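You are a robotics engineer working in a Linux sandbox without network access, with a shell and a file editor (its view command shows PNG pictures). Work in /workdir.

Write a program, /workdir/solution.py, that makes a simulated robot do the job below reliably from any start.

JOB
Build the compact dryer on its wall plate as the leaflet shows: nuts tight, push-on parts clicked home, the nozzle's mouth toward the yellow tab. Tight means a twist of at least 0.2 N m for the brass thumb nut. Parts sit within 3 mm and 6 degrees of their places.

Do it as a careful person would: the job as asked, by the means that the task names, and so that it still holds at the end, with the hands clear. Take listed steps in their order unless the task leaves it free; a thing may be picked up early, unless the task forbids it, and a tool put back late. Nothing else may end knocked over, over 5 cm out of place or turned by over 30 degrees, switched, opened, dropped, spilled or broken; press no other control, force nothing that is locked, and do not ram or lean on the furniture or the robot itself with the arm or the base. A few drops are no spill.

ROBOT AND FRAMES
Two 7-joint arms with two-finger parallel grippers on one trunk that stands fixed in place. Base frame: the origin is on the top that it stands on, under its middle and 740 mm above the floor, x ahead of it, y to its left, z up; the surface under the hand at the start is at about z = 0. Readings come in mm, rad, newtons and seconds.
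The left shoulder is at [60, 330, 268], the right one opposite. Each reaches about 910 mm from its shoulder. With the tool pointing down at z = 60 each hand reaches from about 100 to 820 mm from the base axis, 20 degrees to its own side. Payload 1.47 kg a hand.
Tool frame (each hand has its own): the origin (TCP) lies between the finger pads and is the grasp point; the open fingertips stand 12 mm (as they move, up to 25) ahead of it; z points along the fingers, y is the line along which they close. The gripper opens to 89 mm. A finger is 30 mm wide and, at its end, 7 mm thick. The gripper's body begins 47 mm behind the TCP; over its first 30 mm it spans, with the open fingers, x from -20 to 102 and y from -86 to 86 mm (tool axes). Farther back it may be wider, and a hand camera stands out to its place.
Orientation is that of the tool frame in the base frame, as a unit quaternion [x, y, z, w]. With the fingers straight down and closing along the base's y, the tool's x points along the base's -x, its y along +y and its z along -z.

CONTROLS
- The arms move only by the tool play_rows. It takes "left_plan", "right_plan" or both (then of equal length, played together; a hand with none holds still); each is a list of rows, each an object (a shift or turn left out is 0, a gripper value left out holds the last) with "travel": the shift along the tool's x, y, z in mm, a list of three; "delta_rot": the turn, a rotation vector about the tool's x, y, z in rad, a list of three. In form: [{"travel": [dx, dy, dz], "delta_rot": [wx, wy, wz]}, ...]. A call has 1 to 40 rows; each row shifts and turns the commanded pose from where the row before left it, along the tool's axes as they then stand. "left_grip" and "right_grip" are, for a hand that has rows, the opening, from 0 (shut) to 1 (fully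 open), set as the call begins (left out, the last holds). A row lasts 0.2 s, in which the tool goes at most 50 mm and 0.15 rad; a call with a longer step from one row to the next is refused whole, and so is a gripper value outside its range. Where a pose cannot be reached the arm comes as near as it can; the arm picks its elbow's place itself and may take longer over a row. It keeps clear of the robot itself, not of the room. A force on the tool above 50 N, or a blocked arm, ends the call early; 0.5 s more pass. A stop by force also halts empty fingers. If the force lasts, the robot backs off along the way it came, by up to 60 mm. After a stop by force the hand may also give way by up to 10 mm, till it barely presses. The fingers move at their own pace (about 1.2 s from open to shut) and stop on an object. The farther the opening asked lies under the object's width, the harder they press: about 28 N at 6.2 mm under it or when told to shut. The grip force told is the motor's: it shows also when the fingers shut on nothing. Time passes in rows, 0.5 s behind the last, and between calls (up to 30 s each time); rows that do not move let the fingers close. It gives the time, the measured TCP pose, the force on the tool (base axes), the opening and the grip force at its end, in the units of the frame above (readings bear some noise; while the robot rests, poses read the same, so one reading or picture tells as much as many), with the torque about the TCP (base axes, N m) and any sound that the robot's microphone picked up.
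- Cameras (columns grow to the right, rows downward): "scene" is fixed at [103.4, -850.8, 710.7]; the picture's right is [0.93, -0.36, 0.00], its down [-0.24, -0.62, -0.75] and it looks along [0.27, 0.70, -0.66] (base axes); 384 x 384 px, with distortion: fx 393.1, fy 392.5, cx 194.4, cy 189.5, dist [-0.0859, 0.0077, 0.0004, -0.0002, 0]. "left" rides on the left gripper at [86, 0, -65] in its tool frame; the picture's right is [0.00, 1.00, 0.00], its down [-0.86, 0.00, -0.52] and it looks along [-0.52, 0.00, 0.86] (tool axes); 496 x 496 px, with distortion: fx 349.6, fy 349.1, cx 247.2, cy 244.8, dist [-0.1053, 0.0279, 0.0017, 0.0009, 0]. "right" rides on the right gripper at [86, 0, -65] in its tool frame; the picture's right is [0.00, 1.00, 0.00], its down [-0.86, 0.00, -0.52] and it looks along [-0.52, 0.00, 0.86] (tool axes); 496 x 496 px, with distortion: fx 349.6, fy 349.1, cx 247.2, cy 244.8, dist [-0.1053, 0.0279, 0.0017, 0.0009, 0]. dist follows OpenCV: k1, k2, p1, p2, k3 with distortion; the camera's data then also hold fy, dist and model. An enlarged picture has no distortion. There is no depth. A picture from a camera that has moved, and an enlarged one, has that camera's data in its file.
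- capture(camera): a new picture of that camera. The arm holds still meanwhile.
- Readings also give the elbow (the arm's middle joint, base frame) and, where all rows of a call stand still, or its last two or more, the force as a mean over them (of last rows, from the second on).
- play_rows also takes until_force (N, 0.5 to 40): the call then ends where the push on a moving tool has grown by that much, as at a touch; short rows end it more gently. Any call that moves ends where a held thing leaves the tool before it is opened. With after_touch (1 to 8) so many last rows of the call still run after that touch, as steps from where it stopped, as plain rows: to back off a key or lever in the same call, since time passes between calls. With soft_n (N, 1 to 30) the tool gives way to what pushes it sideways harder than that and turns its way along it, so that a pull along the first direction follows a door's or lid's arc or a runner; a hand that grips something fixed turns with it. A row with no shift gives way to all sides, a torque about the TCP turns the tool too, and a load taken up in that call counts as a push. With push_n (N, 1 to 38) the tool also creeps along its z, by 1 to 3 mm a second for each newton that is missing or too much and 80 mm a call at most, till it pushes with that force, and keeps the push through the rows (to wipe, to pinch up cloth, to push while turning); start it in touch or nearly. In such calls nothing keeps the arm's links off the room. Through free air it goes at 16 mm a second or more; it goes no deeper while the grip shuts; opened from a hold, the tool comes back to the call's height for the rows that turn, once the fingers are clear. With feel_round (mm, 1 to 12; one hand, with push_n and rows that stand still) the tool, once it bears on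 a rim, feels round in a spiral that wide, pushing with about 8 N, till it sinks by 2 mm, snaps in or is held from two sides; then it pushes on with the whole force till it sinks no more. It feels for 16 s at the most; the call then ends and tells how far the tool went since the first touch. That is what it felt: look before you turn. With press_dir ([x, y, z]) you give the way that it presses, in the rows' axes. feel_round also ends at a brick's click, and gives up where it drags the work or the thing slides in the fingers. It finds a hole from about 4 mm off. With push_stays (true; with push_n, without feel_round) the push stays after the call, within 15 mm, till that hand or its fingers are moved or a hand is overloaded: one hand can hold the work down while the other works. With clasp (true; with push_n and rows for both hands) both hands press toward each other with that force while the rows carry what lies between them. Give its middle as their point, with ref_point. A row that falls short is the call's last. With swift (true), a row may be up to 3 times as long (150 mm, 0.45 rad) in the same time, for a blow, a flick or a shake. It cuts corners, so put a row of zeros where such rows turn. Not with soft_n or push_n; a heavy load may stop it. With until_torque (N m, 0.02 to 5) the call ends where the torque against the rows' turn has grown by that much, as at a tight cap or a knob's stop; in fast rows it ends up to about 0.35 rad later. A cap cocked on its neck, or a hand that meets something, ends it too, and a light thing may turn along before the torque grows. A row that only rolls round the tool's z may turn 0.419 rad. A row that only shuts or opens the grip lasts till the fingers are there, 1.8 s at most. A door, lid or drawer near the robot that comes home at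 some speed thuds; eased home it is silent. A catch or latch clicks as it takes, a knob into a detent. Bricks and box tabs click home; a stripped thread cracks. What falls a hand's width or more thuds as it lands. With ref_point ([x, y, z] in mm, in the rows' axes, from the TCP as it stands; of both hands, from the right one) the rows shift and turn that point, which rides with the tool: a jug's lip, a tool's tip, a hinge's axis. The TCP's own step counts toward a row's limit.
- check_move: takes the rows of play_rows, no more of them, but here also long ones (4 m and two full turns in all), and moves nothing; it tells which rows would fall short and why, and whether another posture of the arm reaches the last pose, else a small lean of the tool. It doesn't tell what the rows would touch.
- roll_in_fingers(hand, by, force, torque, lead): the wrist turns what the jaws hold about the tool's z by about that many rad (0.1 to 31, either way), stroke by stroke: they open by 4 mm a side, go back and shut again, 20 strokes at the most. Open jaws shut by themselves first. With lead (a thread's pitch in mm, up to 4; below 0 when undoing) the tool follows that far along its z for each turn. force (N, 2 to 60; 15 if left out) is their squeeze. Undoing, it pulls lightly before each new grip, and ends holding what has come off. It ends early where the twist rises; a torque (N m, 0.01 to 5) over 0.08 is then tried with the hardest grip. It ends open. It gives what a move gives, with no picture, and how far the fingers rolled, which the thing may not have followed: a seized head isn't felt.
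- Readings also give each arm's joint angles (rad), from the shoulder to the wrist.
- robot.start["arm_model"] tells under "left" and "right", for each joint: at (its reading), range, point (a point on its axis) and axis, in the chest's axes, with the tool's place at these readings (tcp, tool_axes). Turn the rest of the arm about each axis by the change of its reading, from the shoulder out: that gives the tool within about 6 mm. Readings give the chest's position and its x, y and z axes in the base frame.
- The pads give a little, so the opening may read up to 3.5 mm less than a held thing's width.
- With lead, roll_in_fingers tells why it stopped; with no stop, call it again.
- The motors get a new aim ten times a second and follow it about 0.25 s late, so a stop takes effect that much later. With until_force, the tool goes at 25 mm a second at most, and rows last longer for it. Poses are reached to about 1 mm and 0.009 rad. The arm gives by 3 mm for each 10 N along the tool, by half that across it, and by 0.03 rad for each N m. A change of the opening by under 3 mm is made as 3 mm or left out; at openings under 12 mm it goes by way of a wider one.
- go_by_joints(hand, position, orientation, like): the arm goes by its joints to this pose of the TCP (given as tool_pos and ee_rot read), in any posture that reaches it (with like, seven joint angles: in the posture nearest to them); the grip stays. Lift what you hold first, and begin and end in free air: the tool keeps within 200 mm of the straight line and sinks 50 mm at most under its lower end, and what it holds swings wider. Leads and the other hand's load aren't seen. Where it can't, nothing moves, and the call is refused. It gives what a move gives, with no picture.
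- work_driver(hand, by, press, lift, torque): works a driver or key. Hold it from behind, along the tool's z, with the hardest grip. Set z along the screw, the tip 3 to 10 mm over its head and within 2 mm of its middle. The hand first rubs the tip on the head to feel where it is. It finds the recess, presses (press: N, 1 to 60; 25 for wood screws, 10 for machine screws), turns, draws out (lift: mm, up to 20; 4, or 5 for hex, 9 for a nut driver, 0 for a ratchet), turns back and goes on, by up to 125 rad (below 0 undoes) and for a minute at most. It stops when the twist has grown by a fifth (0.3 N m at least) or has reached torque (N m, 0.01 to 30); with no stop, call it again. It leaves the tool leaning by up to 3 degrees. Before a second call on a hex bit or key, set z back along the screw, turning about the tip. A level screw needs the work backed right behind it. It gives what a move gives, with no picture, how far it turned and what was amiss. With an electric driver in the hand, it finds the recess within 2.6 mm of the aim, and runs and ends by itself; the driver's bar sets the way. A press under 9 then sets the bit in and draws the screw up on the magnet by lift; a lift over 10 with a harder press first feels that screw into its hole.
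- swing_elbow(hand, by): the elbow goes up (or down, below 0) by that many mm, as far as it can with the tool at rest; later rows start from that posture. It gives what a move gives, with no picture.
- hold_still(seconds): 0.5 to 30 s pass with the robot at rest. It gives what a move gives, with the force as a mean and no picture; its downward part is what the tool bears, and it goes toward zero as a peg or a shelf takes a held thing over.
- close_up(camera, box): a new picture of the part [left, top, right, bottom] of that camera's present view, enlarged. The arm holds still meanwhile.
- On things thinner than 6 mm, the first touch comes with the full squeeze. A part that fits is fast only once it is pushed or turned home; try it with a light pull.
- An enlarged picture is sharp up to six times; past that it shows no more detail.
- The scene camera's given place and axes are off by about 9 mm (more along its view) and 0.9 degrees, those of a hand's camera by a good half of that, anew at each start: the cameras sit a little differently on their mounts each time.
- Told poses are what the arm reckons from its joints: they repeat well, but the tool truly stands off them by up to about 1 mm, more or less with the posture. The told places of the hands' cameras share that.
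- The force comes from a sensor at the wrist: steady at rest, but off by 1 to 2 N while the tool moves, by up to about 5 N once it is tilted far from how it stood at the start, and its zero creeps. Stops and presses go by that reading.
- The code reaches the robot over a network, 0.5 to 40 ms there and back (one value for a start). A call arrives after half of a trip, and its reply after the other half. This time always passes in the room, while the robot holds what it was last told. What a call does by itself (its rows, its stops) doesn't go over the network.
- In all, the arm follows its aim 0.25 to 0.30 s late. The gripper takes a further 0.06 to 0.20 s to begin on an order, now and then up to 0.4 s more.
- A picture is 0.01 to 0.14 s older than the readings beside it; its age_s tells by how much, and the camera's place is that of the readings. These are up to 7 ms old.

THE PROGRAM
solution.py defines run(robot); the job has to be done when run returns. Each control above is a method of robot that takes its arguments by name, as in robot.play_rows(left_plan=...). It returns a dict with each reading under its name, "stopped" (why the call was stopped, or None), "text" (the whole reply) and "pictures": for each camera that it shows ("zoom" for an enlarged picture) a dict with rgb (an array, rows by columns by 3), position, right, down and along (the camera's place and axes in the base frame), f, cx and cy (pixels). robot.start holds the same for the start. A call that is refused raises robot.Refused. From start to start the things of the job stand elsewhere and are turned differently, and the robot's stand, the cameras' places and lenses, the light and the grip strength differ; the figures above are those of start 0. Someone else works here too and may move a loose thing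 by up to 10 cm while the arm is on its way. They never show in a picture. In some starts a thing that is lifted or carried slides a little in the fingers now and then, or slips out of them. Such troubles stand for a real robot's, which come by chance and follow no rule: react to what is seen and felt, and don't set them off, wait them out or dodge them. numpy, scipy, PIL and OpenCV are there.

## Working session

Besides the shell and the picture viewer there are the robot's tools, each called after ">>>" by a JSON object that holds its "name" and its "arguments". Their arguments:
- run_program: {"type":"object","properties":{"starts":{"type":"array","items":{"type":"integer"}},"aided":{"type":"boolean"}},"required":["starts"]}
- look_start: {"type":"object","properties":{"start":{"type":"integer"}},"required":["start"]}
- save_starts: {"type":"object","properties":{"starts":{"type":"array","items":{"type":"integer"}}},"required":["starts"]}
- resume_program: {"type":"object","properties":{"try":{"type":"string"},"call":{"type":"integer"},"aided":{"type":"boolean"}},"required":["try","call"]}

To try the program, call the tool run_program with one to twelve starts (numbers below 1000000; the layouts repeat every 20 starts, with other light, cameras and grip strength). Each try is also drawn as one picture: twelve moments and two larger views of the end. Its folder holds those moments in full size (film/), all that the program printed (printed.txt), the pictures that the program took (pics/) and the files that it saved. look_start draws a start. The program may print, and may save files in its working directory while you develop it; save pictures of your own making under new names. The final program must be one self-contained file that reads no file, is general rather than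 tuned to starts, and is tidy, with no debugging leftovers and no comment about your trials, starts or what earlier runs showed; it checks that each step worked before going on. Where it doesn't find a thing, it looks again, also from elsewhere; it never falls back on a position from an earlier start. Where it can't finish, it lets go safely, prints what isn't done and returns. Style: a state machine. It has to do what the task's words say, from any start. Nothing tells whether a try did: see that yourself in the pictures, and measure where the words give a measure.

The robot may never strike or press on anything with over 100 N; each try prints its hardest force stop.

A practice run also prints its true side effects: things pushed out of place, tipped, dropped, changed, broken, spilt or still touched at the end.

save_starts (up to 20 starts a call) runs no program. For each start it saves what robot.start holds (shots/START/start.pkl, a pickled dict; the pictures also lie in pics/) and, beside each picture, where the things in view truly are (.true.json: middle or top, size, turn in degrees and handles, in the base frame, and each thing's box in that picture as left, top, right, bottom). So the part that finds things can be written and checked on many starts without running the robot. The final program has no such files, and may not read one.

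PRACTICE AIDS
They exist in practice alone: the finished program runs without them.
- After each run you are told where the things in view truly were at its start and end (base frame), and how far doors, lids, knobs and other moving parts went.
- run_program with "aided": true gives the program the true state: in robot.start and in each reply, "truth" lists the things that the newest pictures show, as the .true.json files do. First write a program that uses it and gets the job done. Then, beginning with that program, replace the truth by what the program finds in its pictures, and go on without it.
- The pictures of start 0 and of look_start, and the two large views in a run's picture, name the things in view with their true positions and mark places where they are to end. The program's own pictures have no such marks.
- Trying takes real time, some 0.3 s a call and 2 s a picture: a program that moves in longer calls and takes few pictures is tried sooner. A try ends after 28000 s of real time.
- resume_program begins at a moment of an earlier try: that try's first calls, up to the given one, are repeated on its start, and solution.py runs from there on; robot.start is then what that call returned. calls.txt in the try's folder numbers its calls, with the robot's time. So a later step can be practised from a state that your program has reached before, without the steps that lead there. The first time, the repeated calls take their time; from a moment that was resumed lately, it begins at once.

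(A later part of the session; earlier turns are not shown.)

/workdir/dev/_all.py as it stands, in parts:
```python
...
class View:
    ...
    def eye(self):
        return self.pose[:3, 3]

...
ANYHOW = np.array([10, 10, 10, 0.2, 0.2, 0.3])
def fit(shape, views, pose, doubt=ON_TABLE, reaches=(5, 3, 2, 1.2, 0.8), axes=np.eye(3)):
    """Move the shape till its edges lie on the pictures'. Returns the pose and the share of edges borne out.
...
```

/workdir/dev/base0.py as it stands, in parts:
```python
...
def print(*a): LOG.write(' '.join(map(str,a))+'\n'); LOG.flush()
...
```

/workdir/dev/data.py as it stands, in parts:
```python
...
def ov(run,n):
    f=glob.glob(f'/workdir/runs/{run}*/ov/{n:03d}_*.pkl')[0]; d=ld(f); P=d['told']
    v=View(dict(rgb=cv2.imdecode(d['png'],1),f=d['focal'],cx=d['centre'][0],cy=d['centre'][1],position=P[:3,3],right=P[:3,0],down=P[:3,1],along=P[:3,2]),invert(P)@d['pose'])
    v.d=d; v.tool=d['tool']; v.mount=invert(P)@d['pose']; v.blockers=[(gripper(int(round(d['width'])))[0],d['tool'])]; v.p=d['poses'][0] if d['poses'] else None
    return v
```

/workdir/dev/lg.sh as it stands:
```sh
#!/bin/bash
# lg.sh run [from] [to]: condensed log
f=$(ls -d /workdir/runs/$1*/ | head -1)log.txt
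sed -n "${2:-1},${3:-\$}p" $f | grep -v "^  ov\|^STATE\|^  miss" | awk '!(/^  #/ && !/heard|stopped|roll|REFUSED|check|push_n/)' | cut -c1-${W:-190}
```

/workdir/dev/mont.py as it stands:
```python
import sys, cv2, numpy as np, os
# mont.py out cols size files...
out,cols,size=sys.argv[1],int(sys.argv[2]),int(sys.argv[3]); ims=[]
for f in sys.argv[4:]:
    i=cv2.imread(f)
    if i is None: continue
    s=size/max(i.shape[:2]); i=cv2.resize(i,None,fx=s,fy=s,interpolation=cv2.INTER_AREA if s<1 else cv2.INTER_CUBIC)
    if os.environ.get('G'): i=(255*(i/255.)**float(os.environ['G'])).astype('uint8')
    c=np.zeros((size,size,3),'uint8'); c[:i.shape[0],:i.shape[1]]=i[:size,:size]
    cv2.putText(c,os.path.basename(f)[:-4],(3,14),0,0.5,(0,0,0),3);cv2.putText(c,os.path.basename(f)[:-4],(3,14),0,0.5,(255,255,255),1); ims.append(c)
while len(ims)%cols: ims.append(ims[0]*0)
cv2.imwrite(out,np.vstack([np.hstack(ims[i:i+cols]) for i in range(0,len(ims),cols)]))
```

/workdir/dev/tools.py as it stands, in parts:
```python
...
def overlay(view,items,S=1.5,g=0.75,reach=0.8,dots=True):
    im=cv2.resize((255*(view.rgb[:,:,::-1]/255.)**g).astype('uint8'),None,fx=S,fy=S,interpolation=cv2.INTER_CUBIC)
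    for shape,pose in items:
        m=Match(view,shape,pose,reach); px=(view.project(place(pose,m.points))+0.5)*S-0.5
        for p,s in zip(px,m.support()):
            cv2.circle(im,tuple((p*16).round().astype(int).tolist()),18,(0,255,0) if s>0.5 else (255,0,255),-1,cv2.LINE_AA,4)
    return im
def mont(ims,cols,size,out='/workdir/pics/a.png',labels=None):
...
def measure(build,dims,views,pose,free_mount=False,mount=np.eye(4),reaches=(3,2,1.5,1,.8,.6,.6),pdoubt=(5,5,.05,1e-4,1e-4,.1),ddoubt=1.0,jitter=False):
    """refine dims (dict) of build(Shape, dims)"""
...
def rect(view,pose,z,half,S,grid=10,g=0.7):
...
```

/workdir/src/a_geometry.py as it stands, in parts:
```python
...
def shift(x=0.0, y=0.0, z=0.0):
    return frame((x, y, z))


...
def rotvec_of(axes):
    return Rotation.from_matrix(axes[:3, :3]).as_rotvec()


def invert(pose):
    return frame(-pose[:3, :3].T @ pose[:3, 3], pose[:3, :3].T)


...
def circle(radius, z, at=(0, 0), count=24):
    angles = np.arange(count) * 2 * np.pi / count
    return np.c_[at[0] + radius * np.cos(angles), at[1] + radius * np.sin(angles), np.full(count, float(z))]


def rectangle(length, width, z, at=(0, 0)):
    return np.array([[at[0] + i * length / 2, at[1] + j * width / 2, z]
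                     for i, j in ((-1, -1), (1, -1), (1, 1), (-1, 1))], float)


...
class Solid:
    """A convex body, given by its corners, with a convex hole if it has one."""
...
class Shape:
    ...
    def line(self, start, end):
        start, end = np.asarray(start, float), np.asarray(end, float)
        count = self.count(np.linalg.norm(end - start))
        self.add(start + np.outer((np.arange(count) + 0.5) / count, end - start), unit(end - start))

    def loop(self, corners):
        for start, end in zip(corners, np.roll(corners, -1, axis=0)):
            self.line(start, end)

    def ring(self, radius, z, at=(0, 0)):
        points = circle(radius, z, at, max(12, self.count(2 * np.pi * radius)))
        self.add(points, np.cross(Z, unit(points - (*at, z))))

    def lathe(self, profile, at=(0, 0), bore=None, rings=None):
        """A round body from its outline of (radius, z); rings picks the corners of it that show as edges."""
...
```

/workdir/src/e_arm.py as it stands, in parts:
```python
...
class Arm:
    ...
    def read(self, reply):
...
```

>>> {"name": "resume_program", "arguments": {"try": "014_start0", "call": 284}}

```text
start 0: the program crashed; ended at 1193 s after 285 calls; force stops 0; side effects: hd cowl is still touched; picture: runs/017_start0/film.png
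truly, at the start (base frame, mm): white capacitor middle [221.0, 101.0, 26.0], turned 28.0 degrees; fan motor middle [200.0, -96.0, 27.0], turned -135.0 degrees; black fan housing middle [416.0, -354.0, 30.0], turned -86.0 degrees; blue timer middle [449.0, -188.0, 14.0], turned -110.0 degrees; green terminal block middle [269.0, -299.0, 8.0], turned -158.0 degrees; red fuse carrier middle [319.0, 163.0, 7.0], turned 101.0 degrees; orange fan middle [261.0, -195.0, 11.0], turned 77.0 degrees; brass thumb nut middle [160.0, -446.0, 10.0], turned -14.0 degrees; brass thumb nut middle [175.0, -337.0, 10.0], turned -63.0 degrees; yellow air filter middle [346.0, -515.0, 9.0], turned 54.0 degrees; brown heater middle [451.0, 200.0, 20.0], turned 18.0 degrees; white dryer cover middle [487.0, 377.0, 56.0], turned -75.0 degrees; air nozzle middle [214.0, 234.0, 21.0], turned 109.0 degrees; dryer wall plate middle [357.0, -10.0, 41.0], turned -90.0 degrees; dryer leaflet middle [633.0, -41.0, 133.0], turned -88.0 degrees
truly, at the end (base frame, mm): white dryer cover middle [365.0, -10.0, 60.0], turned -91.0 degrees; air nozzle middle [214.0, 234.0, 21.0], turned 109.0 degrees; teal button cap middle [150.0, 157.0, 10.0], turned 5.0 degrees; dryer wall plate middle [357.0, -10.0, 41.0], turned -90.0 degrees; blue valve knob middle [330.0, 559.0, 8.0], turned -90.0 degrees; white valve head middle [415.0, 540.0, 26.0], turned -90.0 degrees; white valve head middle [415.0, 590.0, 26.0], turned -90.0 degrees; blue valve knob middle [330.0, 627.0, 8.0], turned -90.0 degrees; white valve head middle [415.0, 640.0, 26.0], turned -90.0 degrees; white valve head middle [415.0, 690.0, 26.0], turned -90.0 degrees
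Traceback (most recent call last):
  File "solution.py", line 1712, in run
    job.run()
    ~~~~~~~^^
  File "solution.py", line 1332, in run
    state = state()
  File "solution.py", line 1692, in recover
    if abs(arm.width - self.transfer.width) < 5: raise Setback("still held")
                                                 ^^^^^^^^^^^^^^^^^^^^^^^^^^^
<run_path>.Setback: still held
```

```bash
cd /workdir; W=200 dev/lg.sh 017 | grep -v "check:\|^inspect\|hold loose\|^shows\|^grasp off" | awk '!(/^  #/ && !/heard|roll|REFUSED|push_n/)' | head -120
```

```text
transfer fan left True 56 82 pick [-69.07 562.8   25.29   0.31  -0.     0.  ] put [-42.94 465.41  67.68  -2.11   0.     0.  ] [400.71  13.1   42.39]
hold firm 0.86 [-0.57  0.25  0.17] [ 0.   -0.14  0.01]
base 0.61 [ 0.39 -1.51  0.36] -0.26 [365.04 -10.26   0.74]
hold firm 0.84 [0.33 0.14 0.08] [ 0.02 -0.02  0.03]
base 0.74 [-0.01 -0.23  0.47] -0.21 [365.18 -10.54   1.1 ]
touch 14.95 [-0.5  1.   0.6] [0.45 0.27]
  #307 t473.9 play l plan=14 push_n=6 [403.7, 13.1, 82.8] F [-0.9, 0.3, 5.4] w 56.0 
felt 0.8 14.76 [-0.9  0.3  5.4] [ 0.95 -0.93]
touch 14.86 [0.1 1.  0.5] [ 0.05 -0.73]
  #309 t479.2 play l plan=18 push_n=6 [403.6, 13.4, 82.7] F [-0.4, 1.2, 6.9] w 56.0 
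felt 1.6 14.66 [-0.4  1.2  6.9] [ 0.85 -0.63]
touch 14.65 [0.1 0.5 1. ] [ 0.15 -0.13]
  #311 t485.3 play l plan=22 push_n=6 [401.7, 13.3, 69.3] F [-3.3, -0.8, 2.5] w 56.0 
felt 2.4 1.26 [-3.3 -0.8  2.5] [-1.05 -0.73]
touch 1.05 [-1.9 -1.1  0.7] [-1.25 -0.73]
pushed 1.05 [-2.8 -0.9  1.5] [-1.05 -0.73]
base 0.73 [ 0.03  0.12 -0.5 ] -0.31 [365.12 -10.41   0.68]
verify 0.79 [0.88 0.38 1.69] [0.38 0.21 0.  ]
press 4 0.88
press 12 0.88
press 20 0.78
  #325 t505.5 play l plan=17 until_force=28 [401.3, 10.9, 82.5] F [-0.6, 1.6, 2.1] w 0.0 heard: snap | stopped in row 12 (left hand): FORCE
press 28 -0.32
press 38 -0.32
base 0.72 [ 0.06 -0.28 -0.04] -0.32 [365.15 -10.71   0.67]
verify 0.77 [0.71 0.08 0.46] [0.49 0.03 0.02]
CHECKPOINT 330
transfer fan housing right True 40 66 pick [ -3.74 368.04  71.77   7.52   0.     0.  ] put [ 45.01 482.48  96.55 -45.33  -0.     0.  ] [401.22  11.16  24.79]
hold firm 0.71 [ 0.42 -0.23 -0.22] [ 0.06 -0.11  0.23]
base 0.74 [ 0.33  1.31 -0.28] -0.07 [365.56  -9.54   0.39]
touch 14.45 [ 2.2 -1.4  0.2] [ 1.35 -0.77]
  #347 t545.3 play r plan=14 push_n=6 [400.7, 13.6, 95.4] F [0.8, -3.2, 5.0] w 40.9 
felt 0.8 0.56 [ 0.8 -3.2  5. ] [ 1.55 -0.37]
touch 0.56 [ 2.2 -1.6  1. ] [ 1.45 -0.47]
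pushed 0.56 [ 2.  -1.8  1.5] [ 1.35 -0.47]
base 0.79 [-0.17  0.21  0.24] -0.03 [365.38  -9.35   0.67]
verify 0.69 [3.03 0.96 1.47] [-0.04 -3.87  1.06]
CHECKPOINT 354
transfer thumb nut right False 24.8 50.8 pick [-49.08 158.22  31.6    8.42  -0.05   0.35] put [-17.68 236.02  31.6   -0.26   0.     0.35] [ 280. -400.    0.]
hold firm 0.92 [-0.17  0.01  0.18] [-0.   -0.05  0.22]
transfer thumb nut right True 24.8 50.8 pick [-17.67 230.9   32.98  -0.27  -0.     0.  ] put [ 40.23 447.05 103.82   4.74  -0.     0.  ] [401.33 -41.24  70.84]
hold firm 0.94 [ 0.33 -0.42  0.1 ] [-0.06 -0.24  0.01]
base 0.6 [-0.49  0.44  0.5 ] 0.09 [365.08  -8.98   1.03]
touch 9.62 [-0.5 -0.1  0. ] [-0.27  0.32]
  #383 t595.0 play r plan=14 push_n=6 [400.7, -42.2, 108.4] F [-4.6, -1.5, 5.5] w 24.9 
felt 0.8 5.42 [-4.6 -1.5  5.5] [-0.47  0.22]
touch 5.42 [-0.7 -0.4  0.9] [-0.57  0.22]
  #385 t659.7 roll r by=31 force=15 torque=0.3 lead=1.0 [401.5, -41.4, 104.3] F [-0.1, 0.1, 0.2] w 37.6 fingers rolled: 18.5 | strokes: 7
nut 0.91 [ 0.48 -0.82  2.83] 1.33
  #387 t721.7 roll r by=31 force=15 torque=0.3 lead=1.0 [401.6, -41.7, 101.1] F [-0.2, 0.3, 0.4] w 37.6 fingers rolled: 15.708 | strokes: 6
nut 0.92 [ 0.51 -0.86  0.52] -1.88
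  #389 t757.8 roll r by=31 force=15 torque=0.3 lead=1.0 [401.9, -42.0, 99.7] F [-0.1, 0.1, 0.5] w 37.2 fingers rolled: 2.793 | strokes: 4 | stopped: the twist at the wrist rose to the torque asked for
nut 0.93 [ 0.37 -0.49 -0.21] -3.29
base 0.7 [ 0.61 -0.62 -0.17] 0.11 [365.65  -9.44   0.96]
verify 0.94 [ 0.01 -0.07  0.06] [0.23 0.39 0.01]
CHECKPOINT 395
transfer thumb nut left False 24.8 50.8 pick [-79.83 677.85  31.6   82.39  -0.35   0.05] put [-74.52 615.31  31.6   40.15  -0.23   0.27] [ 220. -260.    0.]
hold firm 0.94 [0.05 0.44 0.01] [ 0.01 -0.01 -0.92]
transfer thumb nut left True 24.8 50.8 pick [-74.83 611.41  32.98  -4.54   0.     0.  ] put [-37.69 431.06 104.2  -22.21   0.    -0.  ] [401.25  66.59  71.23]
hold firm 0.93 [-0.3   0.64  0.06] [ 0.08 -0.35  0.03]
base 0.6 [-0.31 -1.22  0.07] -0.05 [365.21 -10.67   1.09]
touch 10.97 [-0.5  1.2 -0.1] [0.26 0.22]
  #437 t822.0 play l plan=14 push_n=6 [401.7, 64.8, 109.4] F [-4.7, 3.7, 5.9] w 24.3 
felt 0.8 6.47 [-4.7  3.7  5.9] [-0.44  0.02]
touch 6.47 [-1.3  0.9  0.8] [-0.44  0.12]
  #439 t886.6 roll l by=31 force=15 torque=0.3 lead=1.0 [400.9, 66.1, 106.0] F [-0.3, 0.5, 0.1] w 37.2 fingers rolled: 17.977 | strokes: 7
nut 0.94 [0.5  0.26 3.63] 3.07
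  #441 t948.9 roll l by=31 force=15 torque=0.3 lead=1.0 [401.4, 66.2, 102.9] F [-0.5, 0.7, 0.0] w 37.2 fingers rolled: 15.708 | strokes: 6
nut 0.95 [0.5  0.33 1.12] -0.03
  #443 t985.0 roll l by=31 force=15 torque=0.3 lead=1.0 [401.5, 66.6, 101.6] F [-0.4, 0.7, 0.2] w 36.5 fingers rolled: 5.393 | strokes: 4 | stopped: the twist at the wrist rose to the torque asked for
nut 0.92 [0.18 0.05 0.24] -1.31
base 0.65 [-0.03 -0.07 -0.55] -0.34 [364.95 -10.79   0.71]
verify 0.87 [0.34 0.01 0.87] [0.65 0.76 0.01]
CHECKPOINT 449
transfer heater left False 40.0 66.0 pick [-19.33 403.63  28.9   39.35   0.61  -0.74] put [-19.1  419.39  50.27 -38.05   0.38   0.48] [451.47 200.36   0.  ]
hold firm 0.84 [ 1.03  0.16 -0.08] [-0.    0.39  0.73]
transfer heater left True 40 66 pick [-18.34 412.41  78.76  -8.82   0.    -0.  ] put [-53.   426.02  83.13  52.66   0.    -0.01] [316.92 -10.48   4.37]
hold firm 0.82 [-0.65  0.53  0.31] [ 0.01 -0.13  0.  ]
base 0.61 [1.1  0.39 0.2 ] -0.22 [366.05 -10.28   0.89]
hold firm 0.78 [ 0.17  0.18 -0.25] [0.01 0.01 0.01]
base 0.64 [-0.08 -0.34  0.47] -0.2 [365.96 -10.59   1.3 ]
touch 9.74 [ 0.1 -0.1 -0.5] [ 0.14 -0.9 ]
  #482 t1037.5 play l plan=14 push_n=6 [316.4, -9.2, 84.1] F [-0.1, 0.8, 5.7] w 40.1 
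felt 0.8 0.94 [-0.1  0.8  5.7] [ 0.84 -0.6 ]
touch 1.04 [ 1.  -0.7  1.4] [ 0.74 -0.5 ]
  #484 t1040.6 play l plan=7 until_force=18 [317.1, -9.5, 82.7] F [3.0, -2.3, -2.8] w 40.1 heard: snap | stopped in row 7 (left hand): FORCE
pushed -0.46 [ 3.  -2.3 -2.8] [ 1.54 -0.9 ]
base 0.65 [-0.12  0.12 -0.16] -0.28 [365.84 -10.53   1.08]
verify 0.91 [-0.29 -0.02 -0.13] [ 0.01  0.2  -0.01]
CHECKPOINT 489
transfer air filter right True 53 79 pick [-32.96 339.94  25.84   0.43  -0.    -0.  ] put [ 44.96 482.67  97.21  -0.24  -0.    -0.  ] [401.64  11.21  71.37]
hold firm 0.73 [ 0.41 -0.03 -0.02] [ 0.   -0.17  0.  ]
base 0.65 [-0.51  1.74 -0.17] -0.01 [365.3   -8.96   0.97]
touch 0.15 [-0.1  0.1  1.3] [-0.41  0.22]
pushed 0.05 [-0.7 -0.3  2.2] [-0.31  0.32]
base 0.74 [ 0.04 -0.11 -0.19] -0.0 [365.34  -9.1    0.79]
verify 0.81 [-0.81  0.72 -0.16] [-0.06  0.44 -0.04]
press 4 -0.1
press 12 -0.2
press 20 -0.2
  #518 t1096.6 play r plan=17 until_force=28 [401.0, 13.3, 112.2] F [-1.1, -1.2, 3.6] w 0.0 heard: snap | stopped in row 11 (right hand): FORCE
press 28 -1.3
press 38 -1.4
base 0.74 [ 0.01  0.2  -0.02] 0.03 [365.36  -8.92   0.77]
verify 0.82 [-0.68  0.71 -0.91] [0.25 0.17 0.  ]
CHECKPOINT 523
transfer cover left True 44 70 pick [  5.02 382.17 123.4  -69.79   0.     0.  ] put [-53.06 424.34 128.08 -26.91   0.    -0.  ] [365.35  -8.93   4.77]
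hold firm 0.55 [-1.16  1.13  0.2 ] [-0.04 -0.33 -0.37]
base 0.0 [ 0.42 -4.11  0.  ] 0.03 [365.78 -13.03   0.77]
touch 0.08 [ 0.2  0.6 -2. ] [ 0.85 -0.68]
pushed -0.33 [-1.3 -0.6 -0.8] [ 1.25 -0.98]
base 0.0 [-2.7   2.75 -0.  ] 0.03 [362.67  -6.18   0.77]
verify 0.65 [ 0.33 -2.42  0.55] [-0.13  0.23 -0.88]
press 4 -1.47
press 12 -1.47
  #551 t1158.1 play l plan=17 until_force=20 [366.4, -10.1, 124.9] F [-0.4, 0.8, 0.3] w 0.0 heard: snap | stopped in row 8 (left hand): FORCE
press 20 -2.37
press 28 -2.87
press 38 -2.97
base 0.0 [ 2.93 -2.18  0.  ] 0.03 [368.29 -11.1    0.77]
```

```bash
cd /workdir; n=$(grep -n "^  #551" runs/017_start0/log.txt | cut -d: -f1); tail -n +$n runs/017_start0/log.txt | grep -v "^  miss" | cut -c1-200 | tail -n +8; ls runs/017_start0/ov/*.jpg | tail -20 | xargs python3 dev/mont.py pics/a.png 5 380
```

```text
STATE verify cover
  #555 t1166.3 play l plan=2 grip=1.0 [366.2, -8.9, 155.3] F [-0.4, 0.8, 0.1] w 88.7 
base 0.0 [ 2.93 -2.18  0.  ] 0.03 [368.29 -11.1    0.77]
  ov084
  ov085
verify 0.63 [-0.18 -0.37 -1.87] [-0.05  0.69 -0.87]
  ov086
CHECKPOINT 557
STATE choose cover
  #559 t1174.5 play l plan=31 [337.5, 660.0, 429.2] F [-0.5, 1.4, 0.2] w 88.7 
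  #561 t1183.2 play r plan=40 [368.7, 136.3, 139.1] F [0.3, -0.3, 0.4] w 88.7 
  #562 t1185.6 play r plan=7 [209.8, 233.0, 88.4] F [0.4, -0.1, 0.9] w 88.7 
  #563 t1186.5 play r plan=1 [209.2, 232.1, 90.6] F [0.2, -0.3, 0.6] w 88.7 
transfer nozzle right True 54 80 pick [ 75.13 582.12  25.66 114.29   0.     0.  ] put [ 51.52 409.86 128.3  -61.49  -0.    -0.  ] [315.1   -9.03 102.64]
STATE inspect nozzle
shows nozzle 0.54 0.66 [212.75 234.07  21.05] 1.0
  ov087
inspect 1.43 1.13
STATE grasp nozzle
  #565 t1188.8 play r plan=1 grip=0.9 [207.8, 232.0, 65.7] F [-0.1, -0.1, 0.8] w 80.0 
  #566 t1191.3 play r plan=10 until_force=8 [207.9, 232.3, 26.0] F [0.4, 0.1, 0.9] w 80.0 
shows nozzle 0.69 0.59 [213.31 234.47  22.45] 1.0
  ov088
grasp off [-0.9   0.24 -1.11]
  #568 t1193.4 play r plan=2 grip=0.47 [207.9, 232.5, 26.1] F [0.3, 0.1, 1.1] w 53.2 
STATE carry nozzle
  #569 check: right hand would fall short: row 2, 3, 4, 5 (row 2: the arm would meet the other arm; short by 8.0 mm and 0.0 rad; another posture of the arm reaches the last pose)
SETBACK there is no way to carry the nozzle
STATE recover nozzle
SETBACK still held
```

View /workdir/pics/a.png

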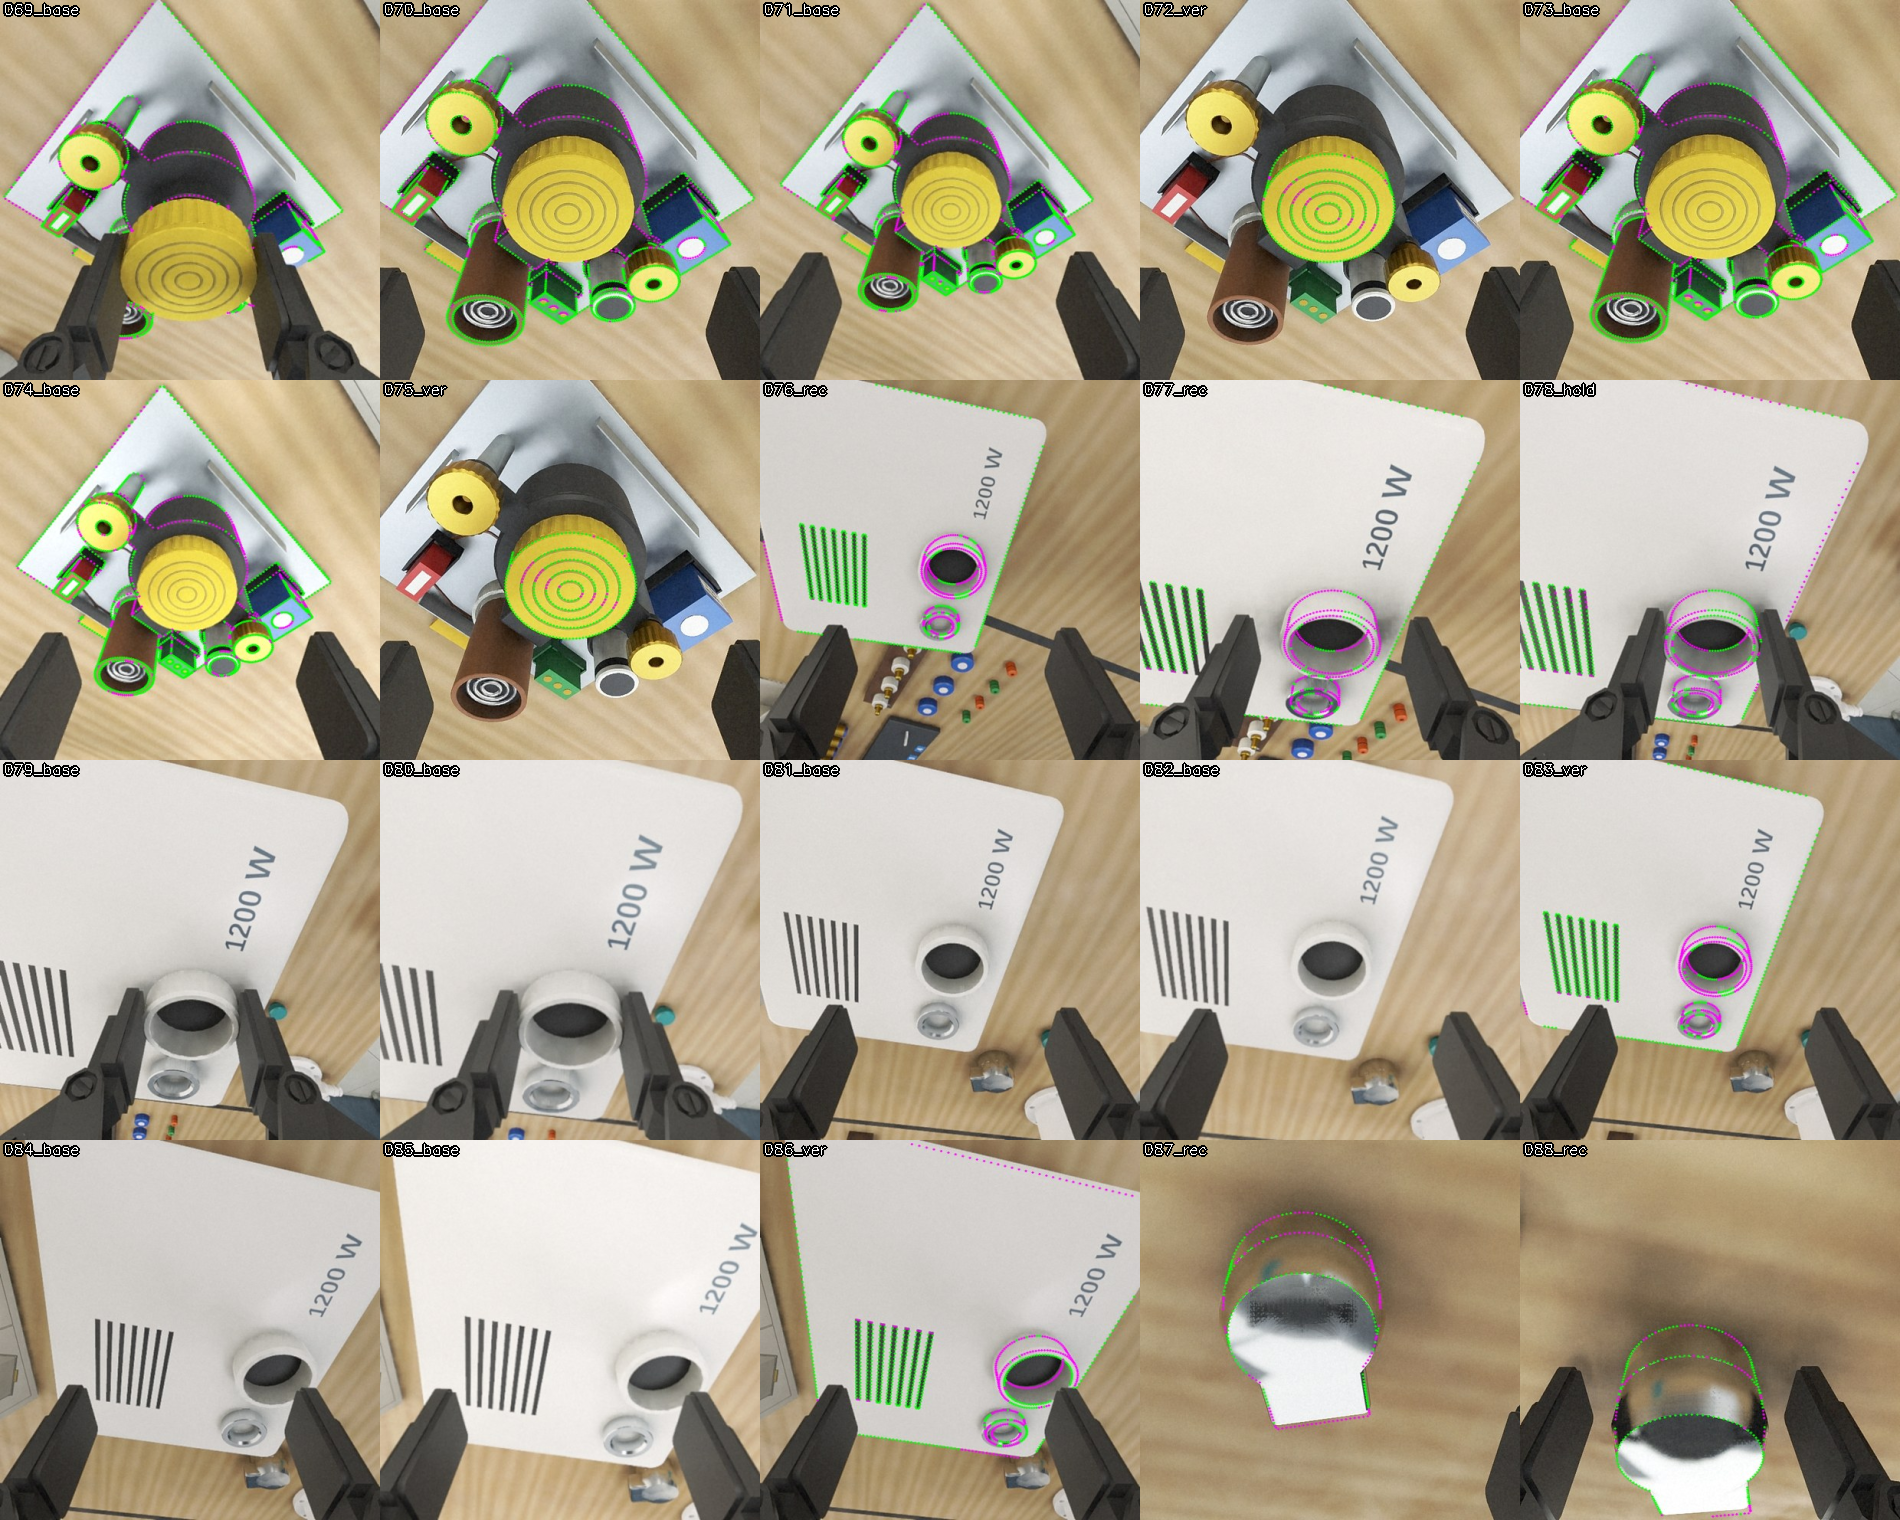

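```bash
cd /workdir; cat > dev/m_cover.py <<'E'
exec(open('/workdir/dev/data.py').read())
def build(S,d):
    shape = S(2.0); T=98
    corners = [np.vstack([circle(radius, z, corner[:2], 12) for corner in rectangle(159, 179, 0)])
               for radius, z in ((8, 0), (8, T - 3.5), (5.5, T - 0.5))]
    shape.solids.append(Solid(np.vstack(corners)))
    for z, inset in ((0, 0), (T - 1.5, 1)):
        for side in (-1, 1):
            shape.line((side * (87.5 - inset), -86, z), (side * (87.5 - inset), 86, z))
            shape.line((-76, side * (97.5 - inset), z), (76, side * (97.5 - inset), z))
    for slot in range(7):
        shape.loop(rectangle(d['sw'], d['sl'], d['sz'], (d['sx'] + 7 * slot, d['sy'])))
    shape.spacing = 1.0
    C=(d['cx'],d['cy']); B=(d['bx'],d['by'])
    shape.lathe([(d['co'], T), (d['co'], d['ct'])], C, bore=19)
    shape.ring(d['ci'], 112, C)
    shape.ring(d['ci2'], d['cz'], C)
    shape.lathe([(d['bo'], T), (d['bo'], d['bt'])], B, bore=10)
    shape.ring(d['bi'], d['bt2'], B)
    return shape
ims=[]
D=dict(sw=2.7,sl=65,sz=97.8,sx=15,sy=22,cx=-48,cy=0,bx=-48,by=56,co=22,ct=111,ci=19,ci2=19,cz=98.3,bo=14.5,bt=106,bi=10,bt2=106)
V=[]
for n in (76,77,83,86):
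    v=ov('017',n); sh=build(Shape,D)
    P,a=fit(sh,[v],v.p,ANYHOW,(3,2,1.2,.8)); print(n,a,P[:3,3],np.degrees(rotvec_of(P)))
    v.told=invert(P)@v.pose; v.pose=v.told; v.blockers=[(v.blockers[0][0],invert(P)@v.tool)]; V.append(v)
sh,P,M=measure(build,D,V,np.eye(4),reaches=(1.5,1,.8,.6),pdoubt=(3,3,3,.01,.01,.01),jitter=0.3)
for v in V[1:]: ims.append(overlay(v,[(sh,P)],S=2,g=1.6))
ims.append(rect(V[2],P,98,100,4.5,g=1.6))
mont(ims,2,900)
E
python3 dev/m_cover.py
```

```text
76 0.7009185089095828 [488.23 374.93   0.38] [-0.19  0.1  15.2 ]
77 0.6067622173215322 [488.33 375.36  -0.8 ] [-0.02 -0.02 15.2 ]
83 0.696051996182285 [365.75 -11.35   5.28] [-0.05 -0.   -0.85]
86 0.6344849901347079 [365.22  -9.85   2.96] [ 0.09  0.49 -0.85]
dims {'sw': 2.72, 'sl': 65.56, 'sz': 98.02, 'sx': 15.1, 'sy': 22.49, 'cx': -48.25, 'cy': 0.78, 'bx': -47.83, 'by': 56.33, 'co': 22.8, 'ct': 110.96, 'ci': 19.32, 'ci2': 18.53, 'cz': 98.0, 'bo': 14.57, 'bt': 106.2, 'bi': 10.15, 'bt2': 106.65}
pose [-0.08 -0.12 -0.13] 0.01 agree 0.739
jit [-0.02 -0.18  0.11  0.02 -0.17  0.06 -0.01 -0.21  0.06  0.01  0.56 -0.23]
```

View /workdir/pics/a.png

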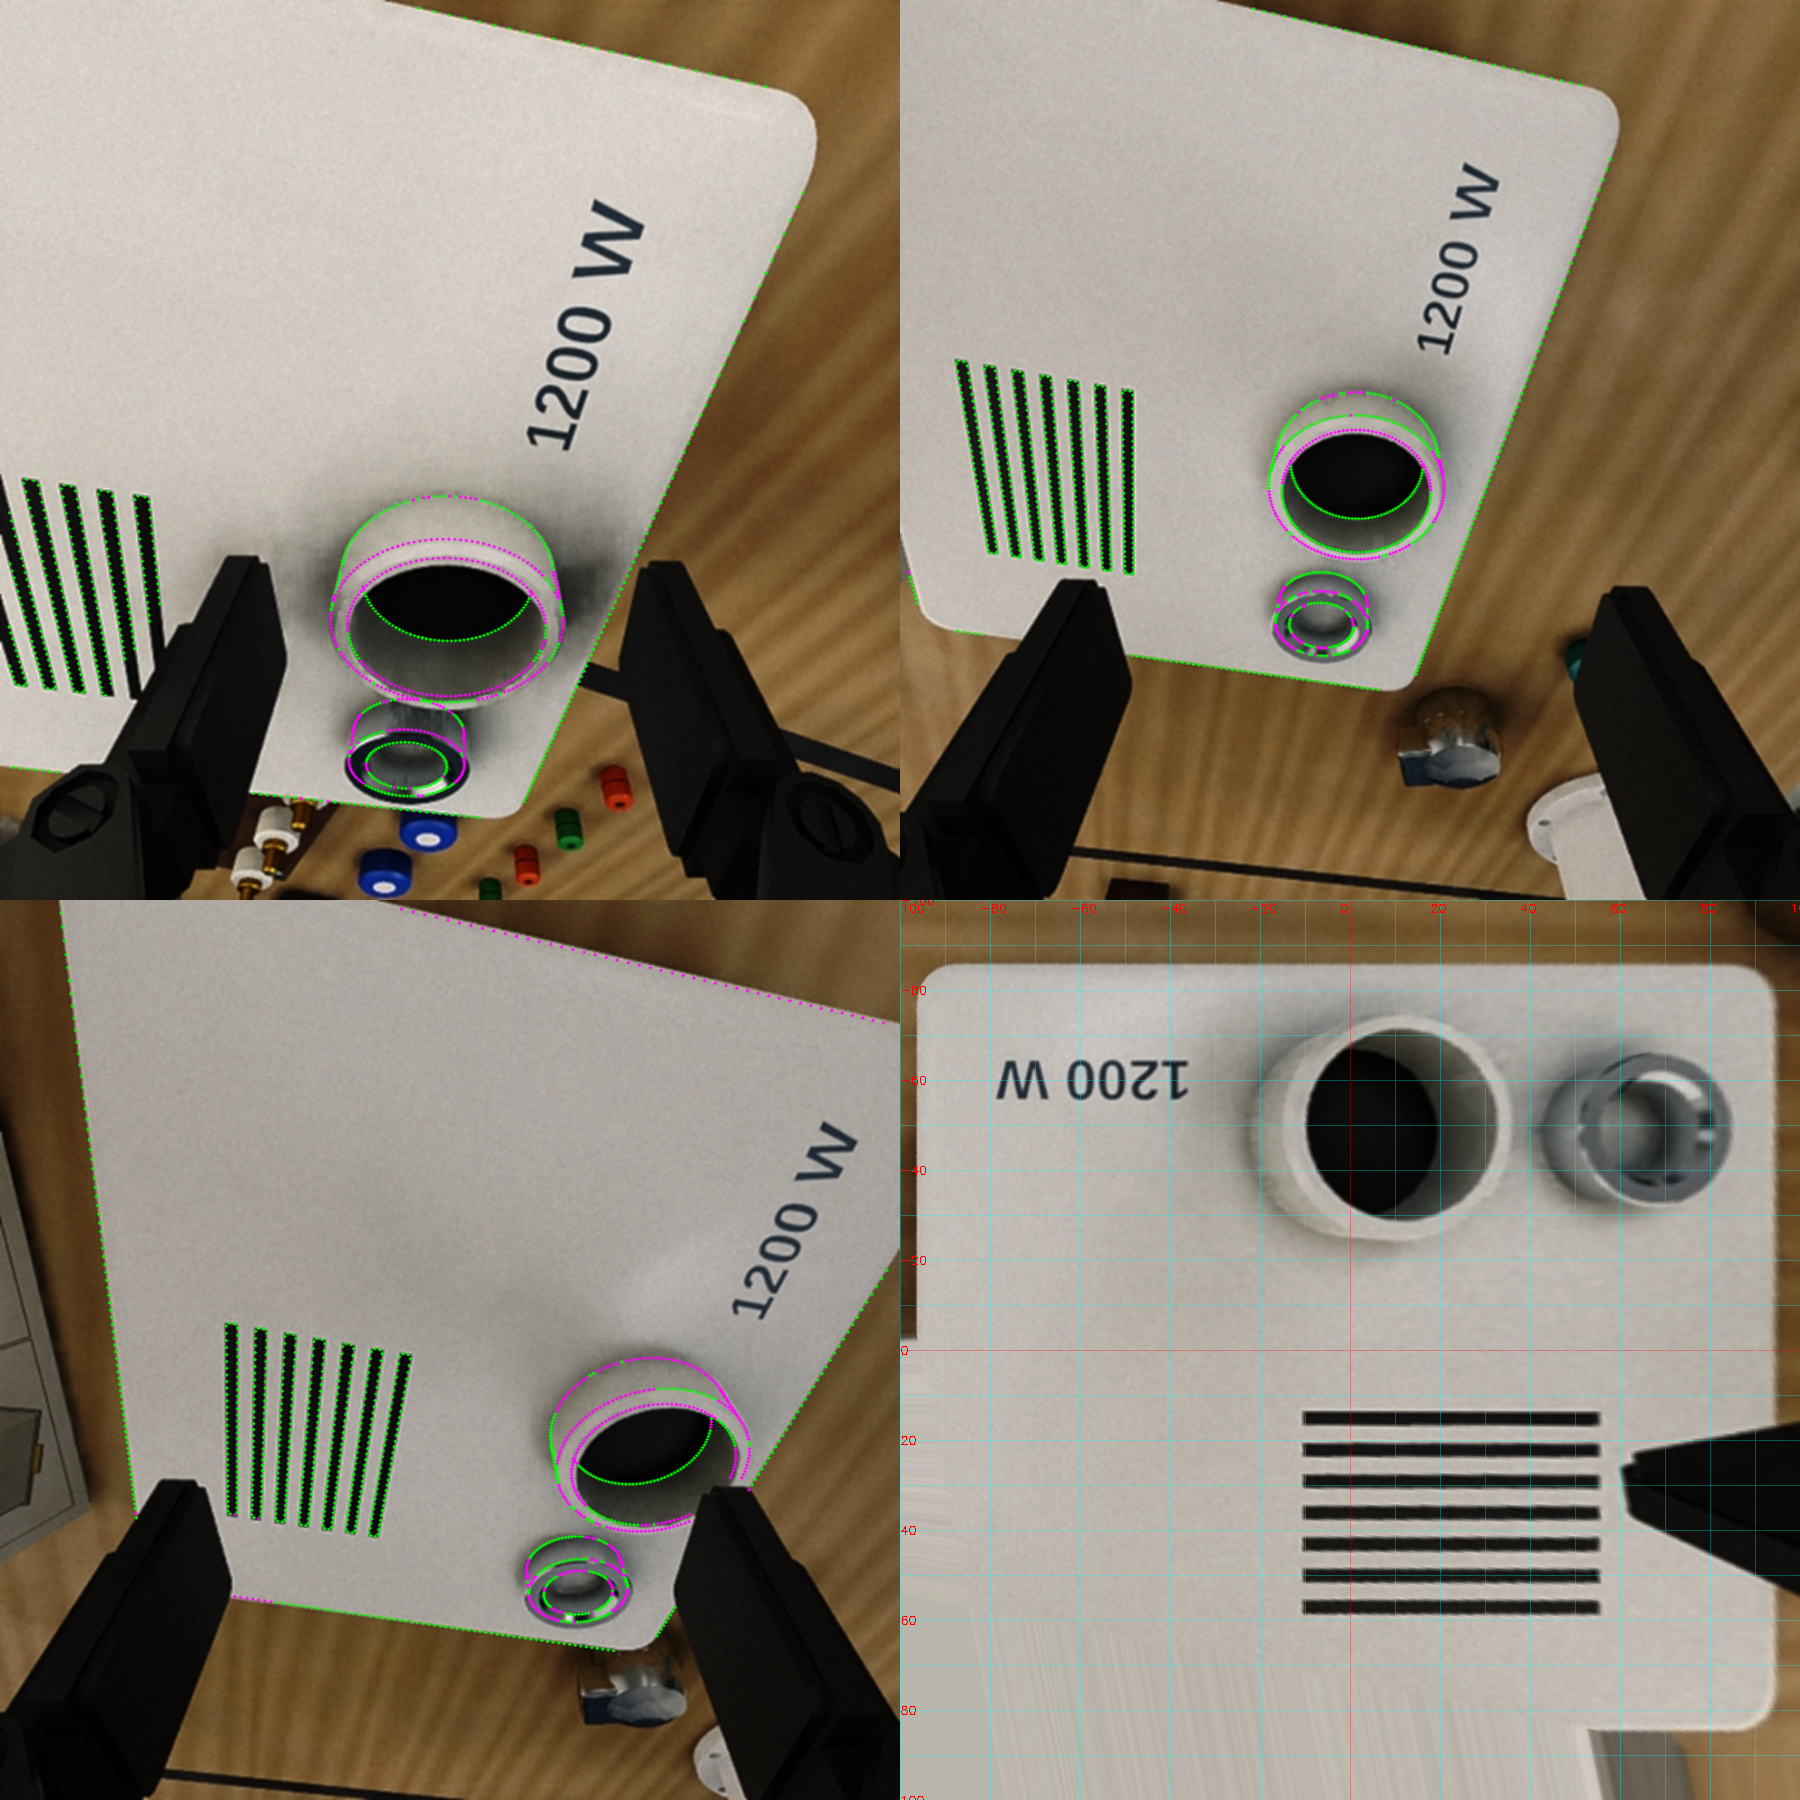

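```bash
cd /workdir; cat > dev/m_cover.py <<'E'
exec(open('/workdir/dev/data.py').read())
def build(S,d):
    shape = S(2.0); T=96
    corners = [np.vstack([circle(radius, z, corner[:2], 12) for corner in rectangle(159, 179, 0)])
               for radius, z in ((8, 0), (8, T - 3.5), (5.5, T - 0.5))]
    shape.solids.append(Solid(np.vstack(corners)))
    for z, inset in ((0, 0), (d['ez'], d['ins'])):
        for side in (-1, 1):
            shape.line((side * (87.5 - inset), -86, z), (side * (87.5 - inset), 86, z))
            shape.line((-76, side * (97.5 - inset), z), (76, side * (97.5 - inset), z))
    for slot in range(7):
        shape.loop(rectangle(d['sw'], d['sl'], d['sz'], (d['sx'] + 7 * slot, d['sy'])))
    shape.spacing = 1.0
    C=(d['cx'],d['cy']); B=(d['bx'],d['by'])
    shape.lathe([(d['co'], T), (d['co'], d['ct'])], C, bore=19)
    shape.ring(d['ci'], d['ct2'], C)
    shape.ring(d['ci2'], d['cz'], C)
    shape.lathe([(d['bo'], T), (d['bo'], d['bt'])], B, bore=10)
    shape.ring(d['bi'], d['bt2'], B)
    return shape
ims=[]
D=dict(ez=94.5,ins=1,sw=2.7,sl=65.5,sz=96,sx=15,sy=22,cx=-48,cy=0,bx=-48,by=56,co=22.5,ct=111,ci=19,ct2=112,ci2=18.6,cz=96,bo=14.5,bt=105.5,bi=10,bt2=105.5)
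V=[]
for n in (76,77,78,83,86):
    v=ov('017',n); sh=build(Shape,D)
    P,a=fit(sh,[v],shift(z=2)@v.p,ANYHOW,(3,2,1.2,.8)); print(n,a,P[:3,3],np.degrees(rotvec_of(P)))
    v.told=invert(P)@v.pose; v.pose=v.told; v.blockers=[(v.blockers[0][0],invert(P)@v.tool)]; V.append(v)
sh,P,M=measure(build,D,V,np.eye(4),reaches=(1.5,1,.8,.6),pdoubt=(3,3,3,.01,.01,.01),jitter=0.5)
for v in V[1::2]: ims.append(overlay(v,[(sh,P)],S=2,g=1.6))
mont(ims,2,900)
E
python3 dev/m_cover.py; grep "grip=0.3[56]" runs/017_start0/log.txt | tail -1
```

```text
76 0.7821014909012393 [488.14 374.98   2.23] [-0.16  0.13 15.2 ]
77 0.6500131821701429 [488.28 375.34   1.21] [-0.09 -0.07 15.26]
78 0.6770015007533609 [364.27  -9.23 106.04] [-0.13 -0.29 -0.03]
83 0.7712117625267867 [365.6  -11.28   7.13] [-0.03  0.1  -0.84]
86 0.6786077377323703 [365.26 -10.42   5.12] [ 0.22  0.43 -0.83]
dims {'ez': 93.28, 'ins': 0.66, 'sw': 2.75, 'sl': 65.83, 'sz': 95.5, 'sx': 15.29, 'sy': 22.39, 'cx': -48.12, 'cy': 0.28, 'bx': -47.87, 'by': 56.86, 'co': 22.96, 'ct': 109.97, 'ci': 18.76, 'ct2': 111.26, 'ci2': 18.6, 'cz': 95.9, 'bo': 15.26, 'bt': 105.44, 'bi': 10.24, 'bt2': 103.9}
pose [0.04 0.07 0.29] -0.02 agree 0.856
jit [-0.08 -0.15  0.22  0.01 -0.04 -0.   -0.02 -0.1   0.08  0.09  0.28 -0.3 ]
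  #532 t1122.9 play l plan=2 grip=0.36 [440.9, 362.5, 124.0] F [-0.2, 1.0, 0.5] w 45.2 
```

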